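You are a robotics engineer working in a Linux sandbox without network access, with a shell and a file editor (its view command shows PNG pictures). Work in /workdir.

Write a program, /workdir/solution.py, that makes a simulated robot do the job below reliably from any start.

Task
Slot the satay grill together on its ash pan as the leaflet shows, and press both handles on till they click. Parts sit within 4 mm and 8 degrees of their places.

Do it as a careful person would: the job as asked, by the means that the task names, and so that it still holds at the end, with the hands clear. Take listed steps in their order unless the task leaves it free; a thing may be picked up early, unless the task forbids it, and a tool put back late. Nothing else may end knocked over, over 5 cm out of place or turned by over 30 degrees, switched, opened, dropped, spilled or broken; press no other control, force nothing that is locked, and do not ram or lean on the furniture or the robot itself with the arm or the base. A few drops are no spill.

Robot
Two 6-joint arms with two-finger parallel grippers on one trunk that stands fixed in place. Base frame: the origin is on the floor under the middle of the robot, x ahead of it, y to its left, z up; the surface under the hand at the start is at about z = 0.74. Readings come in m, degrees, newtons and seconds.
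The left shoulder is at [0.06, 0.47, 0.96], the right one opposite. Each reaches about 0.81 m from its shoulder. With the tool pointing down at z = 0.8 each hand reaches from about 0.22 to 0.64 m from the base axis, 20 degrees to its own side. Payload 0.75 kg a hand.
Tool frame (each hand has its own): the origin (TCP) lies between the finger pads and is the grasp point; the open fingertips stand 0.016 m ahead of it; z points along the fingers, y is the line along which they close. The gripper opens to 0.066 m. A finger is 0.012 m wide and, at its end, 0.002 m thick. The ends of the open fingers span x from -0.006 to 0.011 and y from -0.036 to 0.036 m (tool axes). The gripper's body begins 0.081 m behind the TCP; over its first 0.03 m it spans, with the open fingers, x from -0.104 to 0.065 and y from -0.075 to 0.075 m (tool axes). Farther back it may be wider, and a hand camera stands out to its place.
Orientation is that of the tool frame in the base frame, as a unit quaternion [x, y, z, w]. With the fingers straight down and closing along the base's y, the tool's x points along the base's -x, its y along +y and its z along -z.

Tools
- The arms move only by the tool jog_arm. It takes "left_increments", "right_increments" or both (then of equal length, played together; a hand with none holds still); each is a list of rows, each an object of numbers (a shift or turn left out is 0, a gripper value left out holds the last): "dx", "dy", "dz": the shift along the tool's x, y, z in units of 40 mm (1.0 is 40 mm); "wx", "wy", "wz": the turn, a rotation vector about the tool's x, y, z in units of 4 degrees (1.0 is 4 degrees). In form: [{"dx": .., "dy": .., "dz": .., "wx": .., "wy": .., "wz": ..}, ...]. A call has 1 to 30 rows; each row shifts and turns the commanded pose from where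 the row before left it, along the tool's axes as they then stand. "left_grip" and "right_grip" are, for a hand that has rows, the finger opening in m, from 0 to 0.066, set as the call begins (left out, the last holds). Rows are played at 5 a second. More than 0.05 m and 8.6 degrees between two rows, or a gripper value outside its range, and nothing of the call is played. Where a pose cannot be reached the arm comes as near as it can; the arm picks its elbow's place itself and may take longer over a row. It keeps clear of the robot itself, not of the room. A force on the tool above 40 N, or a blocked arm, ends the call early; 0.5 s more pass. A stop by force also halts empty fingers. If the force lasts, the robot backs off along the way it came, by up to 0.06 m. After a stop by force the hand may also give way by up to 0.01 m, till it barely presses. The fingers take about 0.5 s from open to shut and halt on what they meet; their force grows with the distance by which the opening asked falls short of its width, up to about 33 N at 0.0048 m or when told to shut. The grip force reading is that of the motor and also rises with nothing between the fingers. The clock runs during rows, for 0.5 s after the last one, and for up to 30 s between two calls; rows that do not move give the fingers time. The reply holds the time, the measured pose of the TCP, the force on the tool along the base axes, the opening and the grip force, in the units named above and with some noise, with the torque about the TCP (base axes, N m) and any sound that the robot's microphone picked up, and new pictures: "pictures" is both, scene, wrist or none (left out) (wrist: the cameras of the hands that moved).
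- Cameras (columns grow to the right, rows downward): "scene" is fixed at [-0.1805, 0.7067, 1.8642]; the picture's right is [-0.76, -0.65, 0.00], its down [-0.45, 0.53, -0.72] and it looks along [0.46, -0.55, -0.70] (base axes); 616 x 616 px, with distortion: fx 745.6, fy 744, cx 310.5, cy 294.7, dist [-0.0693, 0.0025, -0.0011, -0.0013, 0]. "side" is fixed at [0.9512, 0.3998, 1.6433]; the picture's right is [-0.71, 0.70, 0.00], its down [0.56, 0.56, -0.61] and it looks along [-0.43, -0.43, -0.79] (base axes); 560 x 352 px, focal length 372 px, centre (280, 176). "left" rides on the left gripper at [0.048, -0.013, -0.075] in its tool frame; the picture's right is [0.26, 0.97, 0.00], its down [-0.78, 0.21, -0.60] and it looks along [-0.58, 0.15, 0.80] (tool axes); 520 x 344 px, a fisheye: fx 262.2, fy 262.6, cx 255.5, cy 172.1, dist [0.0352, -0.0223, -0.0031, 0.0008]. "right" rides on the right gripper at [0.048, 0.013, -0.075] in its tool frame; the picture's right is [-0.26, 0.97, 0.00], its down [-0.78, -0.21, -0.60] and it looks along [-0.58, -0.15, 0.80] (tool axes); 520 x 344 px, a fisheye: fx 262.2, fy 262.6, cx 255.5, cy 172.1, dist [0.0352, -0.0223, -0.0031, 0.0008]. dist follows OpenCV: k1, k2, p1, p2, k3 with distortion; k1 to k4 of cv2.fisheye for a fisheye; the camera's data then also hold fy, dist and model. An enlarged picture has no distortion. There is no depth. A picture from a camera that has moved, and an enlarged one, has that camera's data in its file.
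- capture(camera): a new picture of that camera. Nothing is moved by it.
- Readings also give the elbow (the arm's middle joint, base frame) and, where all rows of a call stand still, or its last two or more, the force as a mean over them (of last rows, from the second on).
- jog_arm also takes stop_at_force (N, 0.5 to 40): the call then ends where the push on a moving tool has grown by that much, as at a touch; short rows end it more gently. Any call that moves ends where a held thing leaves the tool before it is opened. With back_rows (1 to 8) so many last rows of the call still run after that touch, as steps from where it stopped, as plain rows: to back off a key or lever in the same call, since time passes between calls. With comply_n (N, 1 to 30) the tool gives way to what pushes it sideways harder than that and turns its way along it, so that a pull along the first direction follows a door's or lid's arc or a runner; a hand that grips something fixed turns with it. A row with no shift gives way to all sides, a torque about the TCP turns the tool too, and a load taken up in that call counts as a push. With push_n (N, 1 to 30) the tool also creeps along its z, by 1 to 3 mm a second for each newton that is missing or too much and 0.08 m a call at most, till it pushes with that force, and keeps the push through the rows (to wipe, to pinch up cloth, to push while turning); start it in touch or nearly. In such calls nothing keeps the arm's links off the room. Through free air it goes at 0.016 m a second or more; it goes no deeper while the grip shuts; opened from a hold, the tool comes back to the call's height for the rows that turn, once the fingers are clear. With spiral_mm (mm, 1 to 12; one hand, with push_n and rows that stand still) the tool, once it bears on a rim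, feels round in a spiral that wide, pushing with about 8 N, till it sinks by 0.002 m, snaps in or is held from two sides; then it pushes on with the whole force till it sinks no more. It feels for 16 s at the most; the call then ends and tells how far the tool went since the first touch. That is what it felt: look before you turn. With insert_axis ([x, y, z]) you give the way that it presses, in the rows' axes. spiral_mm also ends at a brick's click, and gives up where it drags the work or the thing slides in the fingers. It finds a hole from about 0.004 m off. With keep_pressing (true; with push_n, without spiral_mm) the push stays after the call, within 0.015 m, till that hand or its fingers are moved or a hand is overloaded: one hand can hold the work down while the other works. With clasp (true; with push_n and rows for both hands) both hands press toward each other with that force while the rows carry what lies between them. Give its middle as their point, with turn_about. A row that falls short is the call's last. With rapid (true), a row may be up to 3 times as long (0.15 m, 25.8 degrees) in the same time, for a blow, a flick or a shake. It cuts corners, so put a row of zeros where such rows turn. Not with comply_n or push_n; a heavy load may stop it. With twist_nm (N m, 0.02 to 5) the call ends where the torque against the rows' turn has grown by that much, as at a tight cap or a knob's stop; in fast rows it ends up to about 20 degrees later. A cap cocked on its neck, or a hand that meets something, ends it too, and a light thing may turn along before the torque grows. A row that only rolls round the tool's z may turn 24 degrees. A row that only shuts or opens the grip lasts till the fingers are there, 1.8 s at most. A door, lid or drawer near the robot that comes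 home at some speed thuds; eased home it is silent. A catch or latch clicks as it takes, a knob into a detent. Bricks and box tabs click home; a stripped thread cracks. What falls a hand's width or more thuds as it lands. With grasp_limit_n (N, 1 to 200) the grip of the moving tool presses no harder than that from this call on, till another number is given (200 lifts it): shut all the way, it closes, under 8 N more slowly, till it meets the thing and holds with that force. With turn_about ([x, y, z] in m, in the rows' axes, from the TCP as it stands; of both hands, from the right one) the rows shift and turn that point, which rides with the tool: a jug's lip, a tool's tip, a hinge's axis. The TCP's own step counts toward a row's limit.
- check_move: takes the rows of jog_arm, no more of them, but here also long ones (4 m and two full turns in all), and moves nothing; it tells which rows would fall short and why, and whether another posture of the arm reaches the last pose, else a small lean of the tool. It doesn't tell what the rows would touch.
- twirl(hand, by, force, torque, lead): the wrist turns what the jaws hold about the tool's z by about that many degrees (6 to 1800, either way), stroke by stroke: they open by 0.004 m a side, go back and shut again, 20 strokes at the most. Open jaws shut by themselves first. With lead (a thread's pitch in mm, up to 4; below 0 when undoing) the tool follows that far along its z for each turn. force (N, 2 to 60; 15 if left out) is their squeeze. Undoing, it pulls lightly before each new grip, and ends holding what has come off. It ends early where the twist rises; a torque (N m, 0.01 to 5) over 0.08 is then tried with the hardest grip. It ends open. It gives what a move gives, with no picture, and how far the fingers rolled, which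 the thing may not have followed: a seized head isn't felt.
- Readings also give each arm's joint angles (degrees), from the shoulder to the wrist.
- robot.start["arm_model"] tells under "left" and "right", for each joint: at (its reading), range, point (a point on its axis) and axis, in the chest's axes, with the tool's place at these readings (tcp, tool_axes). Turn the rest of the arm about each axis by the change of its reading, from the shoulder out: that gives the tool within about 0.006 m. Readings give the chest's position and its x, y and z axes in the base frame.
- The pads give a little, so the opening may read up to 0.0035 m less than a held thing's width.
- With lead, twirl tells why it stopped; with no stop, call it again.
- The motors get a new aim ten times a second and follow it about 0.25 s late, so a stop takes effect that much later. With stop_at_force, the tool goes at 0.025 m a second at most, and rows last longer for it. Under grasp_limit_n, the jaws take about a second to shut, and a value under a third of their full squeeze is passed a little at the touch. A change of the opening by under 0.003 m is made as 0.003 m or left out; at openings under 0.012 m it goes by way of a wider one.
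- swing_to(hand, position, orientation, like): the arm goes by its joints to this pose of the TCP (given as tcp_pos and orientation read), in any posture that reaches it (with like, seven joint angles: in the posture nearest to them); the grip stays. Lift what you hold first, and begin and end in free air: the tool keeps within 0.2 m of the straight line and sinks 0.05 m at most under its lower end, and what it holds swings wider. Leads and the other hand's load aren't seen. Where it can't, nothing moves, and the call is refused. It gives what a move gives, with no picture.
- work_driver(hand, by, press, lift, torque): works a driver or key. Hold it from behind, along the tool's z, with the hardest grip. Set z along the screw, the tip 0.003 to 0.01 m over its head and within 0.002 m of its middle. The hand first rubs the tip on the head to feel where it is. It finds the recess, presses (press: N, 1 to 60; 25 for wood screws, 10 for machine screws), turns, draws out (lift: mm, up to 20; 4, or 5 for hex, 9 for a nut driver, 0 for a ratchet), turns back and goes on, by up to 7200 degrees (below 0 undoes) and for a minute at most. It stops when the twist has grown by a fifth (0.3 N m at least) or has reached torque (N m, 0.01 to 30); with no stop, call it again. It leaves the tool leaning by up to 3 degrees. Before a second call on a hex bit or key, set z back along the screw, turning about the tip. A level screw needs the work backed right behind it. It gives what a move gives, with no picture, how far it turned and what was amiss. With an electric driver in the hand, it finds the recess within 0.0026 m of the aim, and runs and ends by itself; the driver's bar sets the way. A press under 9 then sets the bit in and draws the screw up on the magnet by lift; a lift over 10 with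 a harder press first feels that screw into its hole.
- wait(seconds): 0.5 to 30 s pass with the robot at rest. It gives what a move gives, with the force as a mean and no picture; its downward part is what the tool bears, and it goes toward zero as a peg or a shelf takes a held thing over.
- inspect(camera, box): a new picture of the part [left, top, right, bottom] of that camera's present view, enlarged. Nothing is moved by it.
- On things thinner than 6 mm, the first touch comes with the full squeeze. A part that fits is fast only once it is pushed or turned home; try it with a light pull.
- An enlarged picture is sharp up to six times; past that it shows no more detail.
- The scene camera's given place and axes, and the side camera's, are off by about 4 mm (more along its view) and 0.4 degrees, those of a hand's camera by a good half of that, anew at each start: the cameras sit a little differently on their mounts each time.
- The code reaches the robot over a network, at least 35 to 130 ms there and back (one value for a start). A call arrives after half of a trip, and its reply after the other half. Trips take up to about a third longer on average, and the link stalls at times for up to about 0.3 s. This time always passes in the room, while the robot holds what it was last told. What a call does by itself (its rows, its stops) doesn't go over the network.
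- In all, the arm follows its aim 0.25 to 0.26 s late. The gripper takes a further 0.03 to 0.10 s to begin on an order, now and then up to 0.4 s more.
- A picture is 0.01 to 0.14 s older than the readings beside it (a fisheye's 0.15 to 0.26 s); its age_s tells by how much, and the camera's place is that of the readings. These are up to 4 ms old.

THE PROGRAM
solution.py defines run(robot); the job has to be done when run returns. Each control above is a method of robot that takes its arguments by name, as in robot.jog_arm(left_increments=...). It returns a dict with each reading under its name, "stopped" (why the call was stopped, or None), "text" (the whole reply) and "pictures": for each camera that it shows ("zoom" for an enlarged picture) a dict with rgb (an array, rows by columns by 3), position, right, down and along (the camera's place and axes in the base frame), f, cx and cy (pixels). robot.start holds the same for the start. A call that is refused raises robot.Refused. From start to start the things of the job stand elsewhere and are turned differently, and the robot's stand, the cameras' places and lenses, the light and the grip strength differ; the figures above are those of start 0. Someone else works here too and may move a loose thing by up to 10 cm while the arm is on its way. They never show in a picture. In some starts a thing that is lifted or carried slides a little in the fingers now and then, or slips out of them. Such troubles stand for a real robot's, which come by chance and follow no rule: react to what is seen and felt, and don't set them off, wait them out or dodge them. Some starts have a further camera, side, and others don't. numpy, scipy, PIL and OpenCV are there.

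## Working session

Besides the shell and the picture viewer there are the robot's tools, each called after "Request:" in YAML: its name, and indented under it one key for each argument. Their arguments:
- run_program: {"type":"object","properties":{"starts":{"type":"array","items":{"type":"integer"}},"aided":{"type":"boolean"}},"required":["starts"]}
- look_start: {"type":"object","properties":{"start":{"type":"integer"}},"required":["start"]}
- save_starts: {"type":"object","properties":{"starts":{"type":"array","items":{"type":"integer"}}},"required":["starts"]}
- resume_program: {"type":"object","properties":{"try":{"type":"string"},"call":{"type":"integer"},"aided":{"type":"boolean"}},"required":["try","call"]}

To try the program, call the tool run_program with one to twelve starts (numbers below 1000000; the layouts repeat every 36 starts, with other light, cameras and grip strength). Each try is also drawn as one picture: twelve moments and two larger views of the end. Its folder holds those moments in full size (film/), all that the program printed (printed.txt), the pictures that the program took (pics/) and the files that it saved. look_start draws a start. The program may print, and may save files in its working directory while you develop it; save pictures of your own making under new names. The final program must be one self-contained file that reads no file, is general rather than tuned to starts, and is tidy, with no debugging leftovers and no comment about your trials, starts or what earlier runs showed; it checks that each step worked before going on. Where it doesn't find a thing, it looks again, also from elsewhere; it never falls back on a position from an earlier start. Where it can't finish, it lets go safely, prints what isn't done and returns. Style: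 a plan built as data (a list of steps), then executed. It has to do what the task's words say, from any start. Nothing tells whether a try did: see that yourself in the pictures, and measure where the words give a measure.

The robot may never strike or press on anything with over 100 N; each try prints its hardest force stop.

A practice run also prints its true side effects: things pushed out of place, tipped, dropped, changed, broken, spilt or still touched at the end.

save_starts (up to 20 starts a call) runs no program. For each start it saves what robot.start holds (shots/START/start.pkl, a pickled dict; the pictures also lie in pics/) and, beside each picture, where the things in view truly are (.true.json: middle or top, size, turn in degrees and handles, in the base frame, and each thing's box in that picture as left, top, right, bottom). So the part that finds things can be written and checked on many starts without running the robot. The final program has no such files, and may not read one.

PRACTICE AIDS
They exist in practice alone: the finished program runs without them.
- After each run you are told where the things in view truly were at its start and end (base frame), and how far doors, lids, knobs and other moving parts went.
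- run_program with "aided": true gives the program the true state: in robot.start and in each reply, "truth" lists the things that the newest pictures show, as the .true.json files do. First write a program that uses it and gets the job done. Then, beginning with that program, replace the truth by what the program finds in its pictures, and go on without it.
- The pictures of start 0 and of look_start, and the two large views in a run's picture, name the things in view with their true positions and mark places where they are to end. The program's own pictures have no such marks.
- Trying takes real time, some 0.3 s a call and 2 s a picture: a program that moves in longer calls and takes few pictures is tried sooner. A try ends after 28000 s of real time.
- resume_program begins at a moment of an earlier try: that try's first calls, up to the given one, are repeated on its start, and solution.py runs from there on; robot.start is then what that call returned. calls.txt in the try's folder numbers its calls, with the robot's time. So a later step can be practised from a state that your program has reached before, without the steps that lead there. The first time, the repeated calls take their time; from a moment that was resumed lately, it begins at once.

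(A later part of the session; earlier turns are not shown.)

```bash
cd /workdir; ls; wc -l src/*.py
```

```text
dev
ls_truth.py
pics
rect.py
runs
shots
solution.py
src
start0
v
   102 src/10_base.py
   189 src/20_shapes.py
   253 src/30_vision.py
   165 src/35_finding.py
   339 src/40_arm.py
   280 src/50_cell.py
   240 src/60_grips.py
   146 src/70_plan.py
    86 src/75_stock.py
    69 src/78_descent.py
   443 src/80_job.py
  2312 total
```

```bash
cd /workdir; cat src/80_job.py
```

```text
# ----------------------------------------------------------------------------- the job

def misplacement(part, T):
    """How far a part is from a pose, and by what angle, whichever way round it may be."""
    middle = pose(part.shape.middle)
    return min((gap(part.pose @ middle @ same, T @ middle) for same in SAME[part.kind]), key=lambda miss: miss[1])


def slip_doubt(part, millimetres=1.5, degrees=2.5):
    """Doubt about a part that may have slid and turned between the pads."""
    return carried(spread((millimetres, 0.4, millimetres), (0.8, degrees, 0.8)), part.local)


class Fitter:
    """Carries out the steps of the plan."""

    def __init__(self, robot):
        self.cell, self.fitted = Cell(robot), {}
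        self.stock = Stock(self.cell, self.fitted)
        self.work, self.origin, self.clicked, self.draws = None, None, set(), 0

    def prepare(self):
        cell = self.cell
        cell.withdraw()
        cell.find_board()
        for arm in cell.arms:
            cell.calibrate(arm)
            cell.withdraw()
        self.stock.complete()

    # Where a part belongs.

    def place(self, step):
        return self.cell.pan.pose @ pose(np.multiply(step.place, MM), turn(Z, step.yaw))

    def seat(self, step):
        """The step's place, moved along with its supports as they truly stand."""
        place = self.place(step)
        if not step.supports:
            return place
        points, shifts = [], []
        for name in step.supports:
            support, due = self.fitted[name], self.place(STEPS[name])
            stands = min((support.pose @ half for half in HALF_TURNS), key=lambda T: gap(T, due)[1])
            if len(step.supports) == 1:
                return stands @ inverse(due) @ place
            point = np.clip(apply(inverse(due) @ place, ENTRIES[step.kind].height * MM * Z), support.shape.low, support.shape.high)
            points.append((apply(due, point) - place[:3, 3]) * (1, 1, 0))
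            shifts.append(apply(stands, point) - apply(due, point))
        yaw = np.cross(points, shifts)[:, 2].sum() / np.square(points).sum()
        return shifted(place, np.mean(shifts, 0) * (1, 1, 0)) @ turned(Z, yaw / DEG)

    def engaged(self, step, part):
        """Tells whether a part is already between the guides of the step's seat."""
        x, y, z = (apply(inverse(self.place(step)) @ part.pose, part.shape.middle) - part.shape.middle) / MM
        near = np.hypot(x, y) < 8 and -3 < z < ENTRIES[step.kind].height - 3.5
        return part in self.clicked or near and misplacement(part, self.place(step))[1] < 9

    # Looking.

    def observe(self, arms, part, doubt, centre, others=()):
        """Measure these hands, a part, and the fitted parts that matter to it. Tells whether the part was seen."""
        cell, before = self.cell, part.local
        views = cell.look(arms, centre, max(0.075, 0.6 * np.linalg.norm(part.shape.high - part.shape.low)) + 0.02)
        doubts = {self.fitted[name]: spread((1.2, 0.5, 0.4), (1.0, 0.3, 0.5)) for name in others}
        cell.measure(views, arms, {**doubts, part: doubt, cell.pan: level_doubt(cell.pan.pose, 0.2, 0.05, 0.01, 0.01)})
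        if part.match < 0.6:
            first = part.local, part.seen, part.match
            part.local, part.doubt = before, 16 * doubt
            fit(views, cell.bodies(), [part], [part], guesses=80, rounds=5)
            if part.match < first[2] + 0.1:
                part.local, part.seen, part.match = first
        log('  see', part.kind, round(part.seen), round(part.match, 2), mmdeg(untwist(inverse(before) @ part.local)), [(round(v.seen), round(v.match, 2)) for v in views], 'trim', *[(arm.hand.pose - arm.modelled(arm.joints, arm.errors))[:3, 3] / MM for arm in arms])
        snap(part.kind, views, cell.bodies())
        return part.match > 0.45

    def lose(self, part):
        """Forget a part that is not where it was thought to be, and seek it from there."""
        log('LOST', part.kind)
        self.cell.parts.remove(part)
        self.work = None
        self.stock.complete(part.pose[:3, 3])

    # Handling.

    def pinch(self, hold):
        """Shut the fingers; open them again unless they have met the expected width. Tells whether they have."""
        arm = hold.arm
        arm.rest(4, grip=0)
        log('grasp', arm.name, hold.part.kind, arm.opening / MM, mmdeg(untwist(inverse(arm.hand.pose) @ hold.where @ hold.grip)))
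        holding = max(hold.width - 4 * MM, hold.width / 2) < arm.opening < hold.width + 4 * MM
        if not holding:
            arm.rest(3, grip=hold.opening)
        return holding

    def take_over(self, hold):
        """Note that a part is now between the pads, which have lined it up."""
        arm, part = hold.arm, hold.part
        miss = untwist(inverse(arm.hand.pose) @ hold.where @ hold.grip)
        part.parent, part.local = arm.hand, twist(miss * (1, 0, 1, 0, 1, 0)) @ inverse(hold.grip)
        arm.held, arm.held_width, self.work = part, hold.width, part

    def release(self, arm, opening):
        if arm.held.parent is arm.hand:
            arm.held.attach(self.cell.board)
        arm.held = None
        arm.rest(3, grip=opening)

    def back_away(self, arm, direction):
        """Move straight on till the hand and its load are clear or the arm is at its end. Tells whether it could.

        A nearly straight elbow keeps its angle meanwhile; the hand leans a little instead.
        """
        start, way = arm.hand.pose, 0

        def station(length):
            T, stretch = shifted(start, length * direction), arm.stretch(start)
            return arm.leant_to(T, stretch if stretch > EASY_REACH else min(arm.stretch(T), EASY_REACH), 70 * length)

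        for length in np.arange(0.004, 0.16, 0.004):
            if arm.strain(station(length)) > max(12, 1.2 * arm.strain(start)):
                break
            way = length
            if all(self.cell.room(arm, arm.joints_for(station(way)), opening, enough=0.02) >= 0.02 for opening in (0, None)):
                break
        arm.follow([arm.joints_for(station(share * way)) for share in eased(way / 0.01)], free=False)
        return gap(arm.hand.pose, station(way))[0] < 0.01

    def close_in(self, hold, direction, watchers, doubt):
        """Bring the open fingers round a part, looking on the way. Gives the hold as it has then to be.

        Where a fingertip lands on something too soon, it tries again a little to either side.
        """
        cell, arm, part = self.cell, hold.arm, hold.part
        offset = inverse(part.pose) @ hold.where
        opening = min(hold.opening + 2 * abs((inverse(offset @ hold.grip) @ hold.grip)[1, 3]), WIDE_OPEN)
        cell.travel(arm, arm.joints_for(shifted(hold.where @ hold.grip, 0.045 * direction)), grip=opening)
        if not self.observe([arm] + watchers, part, doubt, apply(part.pose, part.shape.middle)):
            return None
        tool = part.pose @ offset @ hold.grip
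        if max(np.divide(gap(tool, hold.where @ hold.grip), (0.008, 6))) > 1 + 2 * len(watchers):
            raise Trouble(f"the {part.kind} has moved")
        cell.glide(arm, shifted(tool, 0.033 * direction), within=3 * MM)
        for aside in (0, 2.5, -2.5, 4.5, -4.5):
            aim = tool @ pose(aside * MM * Y)
            arm.follow(arm.line(shifted(aim, 11 * MM * direction), 0.01), free=False)
            cell.glide(arm, aim, 0.005, 2 * MM, tries=2, free=False)
            if (arm.hand.pose - tool)[:3, 3] @ direction < 3.5 * MM:
                break
        return hold._replace(where=part.pose @ offset)

    def pick(self, step, hold):
        arm, part, out = hold.arm, hold.part, way_out(hold.where @ hold.grip)
        final = self.close_in(hold, out, [], level_doubt(part.pose, 2, 2, 0.4, 0.6))
        if final is None:
            return self.lose(part)
        engaged = self.engaged(step, part)
        if not engaged:
            self.origin = part.pose
        if not self.pinch(final):
            self.back_away(arm, out)
            if part.kind in HOOKS and not engaged:
                self.lose(part)
            raise Trouble(f"the {arm.name} hand does not get hold of the {part.kind}")
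        self.take_over(final)
        if not engaged and not self.back_away(arm, Z):
            arm.follow(arm.line(final.where @ hold.grip, 0.005), free=False)
            self.release(arm, hold.opening)
            part.pose = self.origin
            raise Trouble(f"the {part.kind} does not come loose")

    def hand_over(self, hold):
        cell, part, taker = self.cell, hold.part, hold.arm
        giver = cell.other(taker)
        cell.travel(giver, giver.joints_for(hold.where @ inverse(part.local)))
        giver.rest()
        final = self.close_in(hold._replace(where=part.pose), -(part.pose @ hold.grip)[:3, 2], [giver], slip_doubt(part))
        if final is None:
            raise Trouble(f"the {part.kind} is not seen in the {giver.name} hand")
        if not self.pinch(final):
            self.back_away(taker, -taker.hand.pose[:3, 2])
            raise Trouble(f"the {taker.name} hand does not get hold of the {part.kind}")
        self.take_over(final)
        self.release(giver, giver.held_width + 0.022)
        self.back_away(giver, -giver.hand.pose[:3, 2])

    def put_down(self, hold):
        cell, arm, part = self.cell, hold.arm, hold.part
        cell.travel(arm, arm.joints_for(shifted(hold.where, 0.025 * Z) @ hold.grip))
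        self.observe([arm], part, slip_doubt(part), part.pose[:3, 3])
        Descent(arm, hold.where, ONTO_THE_BOARD).lower(-1.5)
        self.release(arm, hold.opening)
        part.pose = hold.where
        self.back_away(arm, way_out(arm.hand.pose))

    def put_in(self, step, hold):
        """Bring the held part over its seat, line it up by sight, let it down, and let go."""
        cell, arm, part = self.cell, hold.arm, hold.part
        watcher, offset, entry = cell.other(arm), inverse(self.seat(step)) @ hold.where, ENTRIES[step.kind]
        lift, inward = offset[2, 3] * Z, -np.sign(step.place[1]) * cell.pan.pose[:3, 1]
        descent, arm.heard_click = Descent(arm, shifted(hold.where, -lift), entry, inward), False
        engaged = self.engaged(step, part)
        if not engaged:
            cell.travel(arm, arm.joints_for(descent.tool(entry.height + 14)))
            arm.rest()
        lower_edges = apply(part.pose, part.shape.skin[part.shape.skin[:, 2] < 0.02][::4])
        arms = [arm, watcher][:1 + cell.aim_camera(watcher, lower_edges, lambda d: 5 * (d[:, 2] - 0.6) ** 2,
                                                   [arm.joints_for(hold.where @ hold.grip)])]
        for attempt in range(6):
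            seen = self.observe(arms, part, slip_doubt(part), descent.station(entry.height)[:3, 3], step.supports)
            engaged = (engaged or attempt > 0) and seen and self.engaged(step, part)
            descent.goal = shifted((self.place(step) if engaged else self.seat(step)) @ offset, -lift)
            if not engaged:
                if not seen or max(np.divide(gap(inverse(part.local), hold.grip), (0.008, 6))) > 1:
                    raise Trouble(f"the {part.kind} has slid in the fingers")
                descent.line_up()
            looks = [h for h in entry.looks if lift[2] / MM < h < descent.height() - 5]
            arrived = descent.lower(max(looks, default=lift[2] / MM - 1.5))
            if arrived and not looks or arm.heard_click:
                break
            if not arrived:
                descent.relieve(wholly=attempt == 2)
        else:
            raise Trouble(f"the {step.name} does not go in")
        arm.rest(2)
        self.release(arm, hold.opening)
        part.pose = min((self.place(step) @ half for half in HALF_TURNS), key=lambda T: gap(T, descent.goal)[1])
        self.back_away(arm, way_out(arm.hand.pose))
        self.verify(step, part, arms)

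    def approach(self, hold, doubt):
        """Close in on a thing from above; for a hold without width, with shut fingers."""
        final = self.close_in(hold if hold.width else hold._replace(opening=0), Z, [], doubt)
        if final is None:
            if hold.part in self.cell.parts:
                self.lose(hold.part)
            raise Trouble(f"the {hold.part.kind} is not seen where it was")
        return final

    def reach_for(self, thing, grips, doubt):
        """Bring whichever hand has it easier to one of these grips on a thing."""
        tables = [Holds(self.cell, arm, thing, grips, [thing.pose], 0, 0.045) for arm in self.cell.arms]
        holds = cheapest([(directly, table, table) for table in tables])
        if not holds:
            raise Trouble(f"no hand reaches the {thing.kind}")
        return self.approach(holds[0], doubt)

    def rake(self, hook, end):
        """Move a part that no grip reaches to where one does, with the shut fingertips hooked on its side."""
        arm, part, tip = hook.arm, hook.part, apply(hook.grip, FINGERTIP)
        moved = apply(inverse(hook.where) @ end.where @ inverse(part.pose) @ hook.where, (tip[0], part.shape.high[1] + 2 * MM, 0))
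        hook = self.approach(hook, level_doubt(part.pose, 2, 2, 0.4, 0.6))
        start, direction = hook.where @ hook.grip, -hook.where[:3, 1]
        path = arm.line(shifted(start, (tip - moved)[1] * direction), 0.005, start)
        arm.follow([path[0], *itertools.takewhile(lambda q: self.cell.room(arm, q, ignore=[part]) > 0, path)], free=False)
        arm.follow(arm.line(shifted(arm.hand.pose, 0.04 * Z - 0.008 * direction), 0.01), free=False)
        part.pose = end.where
        self.lose(part)

    def draw_board(self, distance):
        """Pinch an empty rack and draw the board's left end this much nearer, bearing a part of its weight."""
        cell, board = self.cell, self.cell.board
        hold = self.reach_for(board, RACK_GRIPS, level_doubt(board.pose, 0.5, 0.05, 0.01, 0.01))
        arm, start = hold.arm, board.pose

        def swung(way):
            return start @ pose(BOARD_PIVOT) @ turned(Z, way / (RACK - BOARD_PIVOT)[1] / DEG) @ pose(-BOARD_PIVOT)

        stopped, gone, force = not self.pinch(hold), 0, 9
        while not stopped and gone < distance and force < 23:
            stopped = arm.push(swung(gone + 4 * MM) @ hold.grip, 0.55 * Z - X, [force] * 2)
            before, gone = gone, (apply(start @ hold.grip, FINGERTIP) - apply(arm.hand.pose, FINGERTIP))[0]
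            log('  swing', round(force, 1), round(gone / MM, 1), arm.reply[arm.name + '_force'])
            force += np.clip(2 - 0.5 * (gone - before) / MM, -1, 2)
        arm.rest(2)
        arm.rest(3, grip=hold.opening)
        self.back_away(arm, Z)
        cell.follow_board([swung(share * gone) for share in np.linspace(0, 1, 5)])

    def bring_board_near(self):
        """Swing the board nearer if its far half is beyond the arms."""
        first = self.cell.table.pose[0, 3]
        while self.draws < 2:
            excess = self.cell.board.pose[0, 3] - max(FARTHEST_BOARD, first - LONGEST_DRAW)
            if excess < 0.012:
                return
            self.draws += 1
            self.draw_board(excess * (1 - RACK[1] / BOARD_PIVOT[1]))

    def press(self, step, handle):
        """Press on a handle's top with the shut fingertips, harder and harder, till it clicks."""
        hold = self.reach_for(handle, PRESSES, spread(1.5, 1.5))
        arm = hold.arm
        arm.heard_click = False
        for force in range(8, 37, 4):
            stopped = arm.push(hold.where @ hold.grip, -Z, [force - 2, force, force])
            sunk = apply(inverse(hold.where) @ arm.hand.pose, FINGERTIP) - apply(hold.grip, FINGERTIP)
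            log('  press', force, sunk / MM, arm.reply[arm.name + '_force'])
            if stopped or arm.heard_click or np.abs(sunk).max() > 8 * MM:
                break
        arm.rest(2)
        self.back_away(arm, Z)
        arm.rest(2, grip=WIDE_OPEN)
        self.verify(step, handle, [arm])

    def verify(self, step, part, arms):
        """See whether a part that the first of these hands has just left sits in its place."""
        if arms[0].heard_click and step.kind == "handle":
            self.clicked.add(part)
        if not self.observe(arms, part, spread(1.5, 1.5), apply(part.pose, part.shape.middle), step.supports):
            return self.lose(part)
        distance, angle = misplacement(part, self.place(step))
        log('PLACED', step.name, '%.1f mm %.1f deg' % (distance / MM, angle), mmdeg(untwist(inverse(self.cell.pan.pose) @ part.pose))[:3])
        if distance < ENTRIES[step.kind].play * MM and angle < 4 and (part in self.clicked or step.kind != "handle"):
            self.fitted[step.name], self.work = part, None

    def resting_places(self, part):
        """Endings at which a part can be left for a while."""
        places = [self.origin @ half for half in HALF_TURNS] if "plate" in part.kind else free_spots(self.cell, part)
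        return [(T, 0, 0.04) for T in places]

    def pass_on(self, hold):
        """Hand the held part over, or lay it down, as this hold asks."""
        arm = hold.arm if hold.arm.held else self.cell.other(hold.arm)
        if self.cell.room(arm, arm.joints) < 0.01:
            self.back_away(arm, Z)
        (self.put_down if arm is hold.arm else self.hand_over)(hold)

    def advance(self, step):
        """Do the next thing that brings a part for this step nearer to its seat."""
        if step.supports and not self.work:
            self.bring_board_near()
        cell, place = self.cell, self.place(step)
        if not self.work and not self.stock.loose(step.kind):
            self.stock.complete()
        loose = self.stock.loose(step.kind)
        part = self.work or next((p for p in loose if misplacement(p, place)[0] < 0.018), None)
        for most in (DEAR, DEAREST):
            part = part or easiest(cell, loose, most)
            holds = not part and step.kind in HOOKS and cheapest([way for p in loose for way in rakings(cell, p)], most)
            if holds:
                return self.rake(*holds)
        if not part:
            raise Trouble(f"no {step.kind} is within reach")
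        engaged = self.engaged(step, part)
        if engaged and step.kind == "handle" and part in loose and part not in self.clicked:
            return self.press(step, part)
        holds = choose_way(cell, part, [ending for ending in endings(step.kind, self.seat(step))
                                        if not engaged or gap(ending[0], part.pose)[1] < 90])
        if holds and len(holds) == 1:
            return self.put_in(step, holds[0])
        if not holds and not ("plate" in step.kind and part in loose):
            holds = choose_way(cell, part, self.resting_places(part))
        if not holds:
            raise Trouble(f"the {step.kind} cannot be brought to its place")
        return self.pick(step, holds[0]) if part in loose else self.pass_on(holds[0])

    def recover(self, step):
        """After a trouble: get the hands free, and take note of what has slipped out of them."""
        for arm in self.cell.arms:
            part = arm.held
            if part and arm.opening < 0.4 * arm.held_width:
                self.release(arm, 0.02)
                self.back_away(arm, Z)
                below = [T for T in (self.origin, self.seat(step)) if np.linalg.norm((T - part.pose)[:2, 3]) < 0.03]
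                if below:
                    part.pose = below[0]
                else:
                    self.lose(part)
            elif self.cell.room(arm, arm.joints) < 0.01:
                self.back_away(arm, Z)

    def carry_out(self, step):
        troubles, troubled = 0, False
        log('STEP', step.name, 't', self.cell.arms[0].reply['t'])
        for _ in range(24):
            dump(self, f'state_{len(_R[0].log) - 1}.pkl')
            try:
                if troubled:
                    self.recover(step)
                troubled = False
                self.advance(step)
            except Trouble as trouble:
                log('TROUBLE', trouble)
                troubles, troubled = troubles + 1, True
                if troubles > 5:
                    raise
            if step.name in self.fitted:
                return
        raise Trouble(f"the {step.name} does not come to sit")

    def audit(self):
        """Look the whole grill over; steps whose parts have left their places count as not done."""
        cell = self.cell
        for arm in cell.arms:
            cell.aim_camera(arm, apply(cell.pan.pose, PATCH * (0.5, 0.5, 0) + (0, arm.side * 0.04, 0.1)),
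                            lambda d: 5 * (d[:, 2] - 0.8) ** 2)
        views = cell.look(cell.arms, apply(cell.pan.pose, 0.06 * Z), 0.17)
        cell.measure(views, cell.arms, {part: spread(1.2, 1) for part in self.fitted.values()})
        snap('audit', views, cell.bodies())
        for name, part in list(self.fitted.items()):
            distance, angle = misplacement(part, self.place(STEPS[name]))
            log('AUDIT', name, round(part.seen), round(part.match, 2), '%.1f mm %.1f deg' % (distance / MM, angle))
            if distance > (2 + ENTRIES[part.kind].play / 2) * MM or angle > 6.5 or part.seen > 20 and part.match < 0.35:
                del self.fitted[name]

    def put_back(self):
        """Bring a part that is still in a hand to where it can be left."""
        for _ in range(2):
            holds = any(arm.held for arm in self.cell.arms) and choose_way(self.cell, self.work, self.resting_places(self.work))
            if holds:
                self.pass_on(holds[0])

    def let_go(self):
        """Set a part that is still in a hand down on whatever is under it."""
        for arm in self.cell.arms:
            if arm.held:
                stations = [shifted(arm.hand.pose, -depth * Z) for depth in np.arange(0, 0.4, 0.002)]
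                touch = next((T for T in stations if self.cell.room(arm, arm.joints_for(T)) < MM), stations[0])
                arm.follow(arm.line(touch, 0.008), free=False)
                self.release(arm, min(arm.held_width + 0.014, WIDE_OPEN))
                self.back_away(arm, way_out(arm.hand.pose))


def run(robot):
    fitter = Fitter(robot)

    def assemble():
        fitter.prepare()
        for _ in range(3):
            steps = [step for step in PLAN if step.name not in fitter.fitted]
            for step in steps:
                fitter.carry_out(step)
            if steps:
                fitter.audit()

    for stage in (assemble, fitter.put_back, fitter.let_go, fitter.cell.withdraw):
        try:
            stage()
        except (Trouble, robot.Refused) as trouble:
            print("Trouble:", trouble)
    undone = [step.name for step in PLAN if step.name not in fitter.fitted]
    print("Not in place: " + ", ".join(undone) if undone else "The grill is together and both handles have clicked.")
```

```bash
cd /workdir; cat src/10_base.py src/20_shapes.py
```

```text
"""Slots the satay grill together on its ash pan and presses the handles on.

The program keeps a small solid model of the work place. It fits that model's edges to the
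pictures, which tells where the parts and the hands truly are, and steers by the result.
Lengths are in metres and angles in degrees, except that shapes are drawn in millimetres
and that small turns (rotation vectors) are in radians.
"""
import copy
import functools
import heapq
import itertools
import re
from collections import Counter, namedtuple

import cv2
import numpy as np
from scipy.linalg import block_diag
from scipy.optimize import linprog
from scipy.spatial.distance import cdist
from scipy.spatial.transform import Rotation
from scipy.stats import qmc

cv2.setNumThreads(1)
MM, DEG = 1e-3, np.pi / 180
X, Y, Z = np.eye(3)
HANDS = ("left", "right")


class Trouble(Exception):
    """A step did not work out."""


# ------------------------------------------------------------------------------ poses

def turn(axis, degrees):
    return cv2.Rodrigues(np.asarray(axis, float) * (degrees * DEG))[0]


def pose(place=(0, 0, 0), axes=None):
    T = np.eye(4)
    T[:3, 3] = place
    if axes is not None:
        T[:3, :3] = axes
    return T


def turned(axis, degrees):
    return pose(axes=turn(axis, degrees))


def inverse(T):
    return pose(-T[:3, :3].T @ T[:3, 3], T[:3, :3].T)


def apply(T, points):
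    return np.asarray(points) @ T[:3, :3].T + T[:3, 3]


def shifted(T, shift):
    return pose(T[:3, 3] + shift, T[:3, :3])


def twist(v):
    """The pose of a small motion: a shift followed by a rotation vector."""
    return pose(v[:3], cv2.Rodrigues(np.array(v[3:], float))[0])


def untwist(T):
    return np.r_[T[:3, 3], Rotation.from_matrix(T[:3, :3]).as_rotvec()]


def blend(A, B, share):
    return A @ twist(untwist(inverse(A) @ B) * share)


def gap(A, B):
    """Distance and angle between two poses."""
    v = untwist(inverse(A) @ B)
    return np.linalg.norm(v[:3]), np.linalg.norm(v[3:]) / DEG


def unit(v):
    return v / np.maximum(np.linalg.norm(v, axis=-1, keepdims=True), 1e-12)


def best(scored):
    """The thing with the highest score out of pairs of a score and a thing."""
    return max(scored, key=lambda pair: pair[0])[1]


def spread(millimetres, degrees):
    """Covariance of a pose that is known to so many millimetres and degrees."""
    return np.diag(np.r_[np.ones(3) * millimetres * MM, np.ones(3) * degrees * DEG] ** 2)


def carried(covariance, T):
    """The covariance of a pose, told for a frame that is fixed to it at T."""
    A = block_diag(T[:3, :3].T, T[:3, :3].T)
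    A[:3, 3:] = T[:3, :3].T @ np.cross(np.eye(3), T[:3, 3]).T
    return A @ covariance @ A.T


# ----------------------------------------------------------------------------- shapes

# How each material looks beside the board's top, as log brightness and two log hues:
# on upright faces, on faces that look up, and how far these stray.
MATERIALS = {
    "unknown": ((0.0, -0.25, -0.03), (0.0, -0.25, -0.03), (0.9, 0.3, 0.08)),
    "table": ((-0.6, 0.1, -0.04), (0.0, -0.12, -0.07), (0.2, 0.08, 0.02)),
    "board": ((-0.6, 0.11, -0.02), (0.0, 0.0, 0.0), (0.25, 0.08, 0.02)),
    "paper": ((0.3, -0.4, -0.04), (0.4, -0.4, -0.04), (0.3, 0.12, 0.03)),
    "wood": ((-0.9, 0.42, -0.03), (-0.6, 0.25, -0.07), (0.3, 0.18, 0.03)),
    "steel": ((-1.1, -0.33, -0.04), (-0.7, -0.48, -0.05), (0.45, 0.13, 0.03)),
    "black": ((-1.5, 0.0, -0.02), (-1.0, -0.32, -0.06), (0.45, 0.2, 0.04)),
    "bright": ((-0.35, 0.0, 0.0), (0.2, -0.4, -0.05), (0.5, 0.13, 0.03)),
    "blue": ((-0.65, -0.62, 0.0), (-0.35, -0.8, -0.01), (0.35, 0.18, 0.04)),
    "robot": ((-1.35, -0.38, -0.05), (-1.35, -0.38, -0.05), (0.4, 0.15, 0.03)),
}
FACES = np.array([[0, 1, 3, 2], [4, 6, 7, 5], [0, 4, 5, 1], [2, 3, 7, 6], [0, 2, 6, 4], [1, 5, 7, 3]])
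EDGES = [(i, j, *sorted(set(FACES[i]) & set(FACES[j])))
         for i, j in itertools.combinations(range(6), 2) if i // 2 != j // 2]


class Shape:
    """A solid made of convex six-sided pieces, with points strung along its outer edges."""

    def __init__(self, **pieces):
        self.material = np.array([list(MATERIALS).index(m) for m, ps in pieces.items() for _ in ps])
        self.corners = np.array([p for ps in pieces.values() for p in ps], float) * MM
        quads = self.corners[:, FACES]
        normal = unit(np.cross(quads[:, :, 2] - quads[:, :, 0], quads[:, :, 3] - quads[:, :, 1]))
        outward = quads.mean(2) - self.corners.mean(1)[:, None]
        self.normal = normal * np.sign((normal * outward).sum(-1))[..., None]
        self.offset = (self.normal * quads.mean(2)).sum(-1)
        self.low, self.high = self.corners.min((0, 1)), self.corners.max((0, 1))
        self.middle = (self.low + self.high) / 2
        self.box = np.array(list(itertools.product(*zip(self.low, self.high))))
        runs = [run for k in range(len(self.corners)) for edge in EDGES for run in self._runs(k, *edge)]
        self.point, self.step, self.sides, self.piece, self.index, self.room = map(np.concatenate, zip(*runs))
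        self.edge = np.repeat(np.arange(len(runs)), [len(run[0]) for run in runs])
        self.skin = self.point[(self.index % 5 == 0) | (self.room <= 1)]

    def filling(self, count):
        """So many points strewn through the solid."""
        shares = qmc.Halton(4, scramble=False).random(count + 1)[1:]
        bulk = np.cumsum(np.ptp(self.corners, axis=1).prod(1))
        points = self.corners[np.searchsorted(bulk / bulk[-1], shares[:, 3])].reshape(count, 2, 2, 2, 3).T
        for share in shares.T[:3]:
            points = points[..., 0, :] * (1 - share) + points[..., 1, :] * share
        return points.T

    def spun(self, T, rotation):
        """The pose T after a rotation about the solid's middle, along its own axes."""
        return T @ pose(self.middle) @ rotation @ pose(-self.middle)

    def _runs(self, k, i, j, a, b):
        """The stretches of one edge of piece k that no neighbouring piece covers."""
        a, b, sides = self.corners[k, a], self.corners[k, b], self.normal[k, [i, j]]
        count = int(np.clip(np.linalg.norm(b - a) / MM, 1, 200)) | 1
        points = a + np.outer(np.arange(count) + 0.5, b - a) / count
        same = self.material == self.material[k]
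        free = np.ones(count, bool)
        for n, m in (sides, sides[::-1]):
            probe = points + 0.1 * MM * n - 0.2 * MM * unit(m - n * (m @ n))
            free &= self.outside(probe)[:, same].min(1) > 0
        for start, end in np.flatnonzero(np.diff(np.r_[0, free, 0])).reshape(-1, 2):
            n = end - start
            index = np.arange(n) - n // 2
            yield (points[start:end], np.tile((b - a) / count, (n, 1)), np.tile(sides, (n, 1, 1)),
                   np.full(n, k), index, n / 2 - np.abs(index))

    def outside(self, points):
        """About how far each point lies outside of each piece."""
        heights = points @ self.normal.transpose(1, 2, 0) - self.offset.T[:, None]
        return heights.max(0)

    def outside_box(self, points):
        return np.maximum(self.low - points, points - self.high).max(-1)

    def cast(self, origin, rays):
        """Distance at which each ray meets the solid (inf if never), and the face it meets."""
        distance, face = np.full(len(rays), np.inf), np.zeros(len(rays), int)
        with np.errstate(divide="ignore", invalid="ignore"):
            a, b = (self.low - origin)[:, None] / rays.T, (self.high - origin)[:, None] / rays.T
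            near = np.flatnonzero(np.maximum(np.minimum(a, b).max(0), 0) <= np.maximum(a, b).min(0))
            slope = rays[near].astype("f") @ self.normal.transpose(1, 2, 0).astype("f")
            reach = (self.offset - self.normal @ origin).T[:, None].astype("f") / slope
        entry = np.where(slope < 0, reach, -np.inf)
        first = entry.max(0)
        first[(first > np.where(slope >= 0, reach, np.inf).min(0)) | (first < 0)] = np.inf
        piece, rows = first.argmin(1), np.arange(len(near))
        distance[near], face[near] = first[rows, piece], piece * 6 + entry[:, rows, piece].argmax(0)
        return distance, face


def block(xs, ys, zs):
    return list(itertools.product(sorted(xs), sorted(ys), sorted(zs)))


def about(middle, width):
    return middle - width / 2, middle + width / 2


def notch(middle, width, edge, floor, flare, flare_depth):
    """Outline of a slot with a flared mouth that is cut from the height edge to the height floor."""
    a, b = about(middle, width)
    throat = edge + np.sign(floor - edge) * flare_depth
    return [(a - flare, edge), (a, throat), (a, floor), (b, floor), (b, throat), (b + flare, edge)]


def sheet(bottom, top):
    """A plate in the x-z plane, between two outlines of (x, z) points."""
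    stops = sorted({x for x, _ in bottom + top})
    return [[(x, y, np.interp(x, *zip(*outline))) for x in (a + 1e-6, b - 1e-6)
             for y in about(0, 3) for outline in (bottom, top)] for a, b in zip(stops, stops[1:])]


def loft(*sections):
    """Pieces between four-cornered sections."""
    return [list(a) + list(b) for a, b in zip(sections, sections[1:])]


# Each part has its origin in the middle of its underside and is gripped across its y axis.
SIGNS = (-1, 1)
SLOT_X, CHANNEL_Y, BAR_PITCH = 47.0, 100.0, 36.0
PAN_FLOOR, SLOT_FLOOR, SIDE_SLOT, NOTCH_FLOOR, HANDLE_SLOT = 6.0, 42.0, 26.0, 63.0, 16.0
CROSS_FOOT = [(-62.5, 2.5), (-60, 0), (60, 0), (62.5, 2.5)]


def cross_plate(height, middle):
    slots = [notch(s * SLOT_X, 4, height, SLOT_FLOOR, 2.5, 2.5) for s in SIGNS]
    return sheet(CROSS_FOOT, [(-62.5, height)] + slots[0] + middle + slots[1] + [(62.5, height)])


SHAPES = {
    "end plate": Shape(black=cross_plate(76, [(-18, 76), (-18, 101), (-16, 104), (16, 104), (18, 101), (18, 76)])),
    "dividing plate": Shape(bright=cross_plate(62, [])),
    "side plate": Shape(blue=sheet(
        [(-116, 0)] + [p for k in (-1, 0, 1) for p in notch(k * CHANNEL_Y, 4, 0, SIDE_SLOT, 2.5, 2.5)] + [(116, 0)],
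        [(-116, 68)] + [p for k in range(-2, 3) for p in notch(k * BAR_PITCH, 9, 68, NOTCH_FLOOR, 2.5, 2.5)]
        + [(116, 68)])),
    "grate": Shape(steel=[block(about(0, 94), about(0, 88), (22, 25)), block(about(0, 28), about(0, 4), (25, 47))]
                   + [block(about(0, 94), (s * 41, s * 44), (0, 22)) for s in SIGNS]),
    "bar": Shape(bright=[block(about(0, 124), about(0, 8), (0, 8))]),
    "handle": Shape(wood=[block(about(0, 60), about(0, 22), (0, 24))]),
}
# Turns about its middle that leave a part the same, and those that leave it much alike.
HALF_TURNS, ROLLS = [pose(), turned(Z, 180)], [turned(X, 90 * k) for k in range(4)]
SAME = {kind: [a @ b for a in HALF_TURNS for b in (ROLLS if kind == "bar" else ROLLS[:1])] for kind in SHAPES}
ALIKE = {"grate": [pose(), turned(Z, 90)], "handle": ROLLS[:2], "bar": ROLLS[:1]}
ALIKE.update({kind: ROLLS[::2] for kind in SHAPES if kind not in ALIKE})
WEIGHTS = {"end plate": 2.3, "dividing plate": 1.7, "side plate": 3.4, "grate": 2.5, "bar": 0.6, "handle": 0.2}
PAN = Shape(steel=[block(about(0, 132), about(0, 244), (0, PAN_FLOOR))]
            + [block((s * 63, s * 66), about(0, 244), (PAN_FLOOR, 16)) for s in SIGNS]
            + [block(about(0, 126), (s * 119, s * 122), (PAN_FLOOR, 16)) for s in SIGNS]
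            + [[(x, k * CHANNEL_Y + s * y, z) for x in about(0, 76) for y, top in rib for z in (PAN_FLOOR, top)]
               for k in (-1, 0, 1) for s in SIGNS for rib in (((2, 17), (4, 20)), ((4, 20), (6, 20)))])

# The kitting board, from the middle of its top: the pan's nest and the racks of the plates.
BOARD_TOP, NEST = 0.75, (15, 0)
RACKS = [("end plate", -70, 205, 0), ("dividing plate", -70, 275, 0), ("end plate", -70, 345, 0),
         ("side plate", 52, 290, 90), ("side plate", 112, 290, 90)]
BOARD = Shape(
    board=[block(about(0, 320), about(0, 860), (-10, 0))],
    wood=[block(about(x, 70), (y + s * 2, y + s * 10), (0, 14)) for _, x, y, yaw in RACKS if not yaw for s in SIGNS]
    + [block((x + s * 4, x + s * 10), about(y + t * 52, 32), (0, 16))
       for _, x, y, yaw in RACKS if yaw for s in SIGNS for t in SIGNS]
    + [block((NEST[0] + s * a, NEST[0] + s * 73), (t * b, t * c), (0, 5))
       for s in SIGNS for t in SIGNS for a, b, c in ((67, 104, 123), (48, 123, 129))])

TABLE = Shape(table=[block((-215, 570), (-610, 900), (-40, -10))])
WALL = Shape(unknown=[block((-600, 570), (-700, -590), (-10, 900))])
# Room that is left to the things at the table's left end, and the leaflet from the middle of its foot.
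KEEP_OUT = Shape(unknown=[block((50, 400), (470, 900), (-10, 100))])
LEAFLET = Shape(paper=[block((0, 3), about(0, 420), (0, 300)) @ turn(Y, 30).T, block((3, 190), about(0, 420), (0, 3))])

# The robot: the platform that bears its arms, a finger from its tip back, the gripper's body in
# the tool frame, and the arm's links.
PLATFORM = Shape(robot=[block((-240, 190), about(0, 1240), (790, 836))])
FINGER = [[(-2.4, 0.4, 17), (-2.4, 1.9, 17), (8.45, -0.05, 16.05), (8.45, 2, 16.05)]] + [
    [(x, y, z) for x in xs for y in (inner, 27.5)] for xs, inner, z in
    [((-22.4, 19.8), 5.8, -41.7), ((-24.6, 28.5), 5.5, -47), ((-27.5, 29), 6.5, -58), ((-22, 21.5), 7, -65), ((-21, 21), 7, -82)]]
FINGERTIP, FINGER_HALF_WIDTH = np.array([3, 0, 16.5]) * MM, 6.0
FINGER_TIPS = {s: Shape(robot=np.array(loft(*FINGER[:2])) * (1, s, 1)) for s in SIGNS}
FINGER_ROOTS = {s: Shape(robot=np.array(loft(*FINGER[1:])) * (1, s, 1)) for s in SIGNS}
PALM = Shape(robot=[block((-22, 22), (-76, 76), (-110, -81)), block((-35, 30), (-28, 28), (-222, -110)),
                    block((22, 68), (-27, 27), (-104, -76)), block((-108, -35), (-42, 42), (-136, -92))])
FOREARM = Shape(robot=[block((-33, 33), (-33, 33), (-30, 320))])
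UPPER_ARM = Shape(robot=[block((-25, 25), (-35, 35), (0, 270)), block((-25, 80), (-35, 35), (270, 325))])
```

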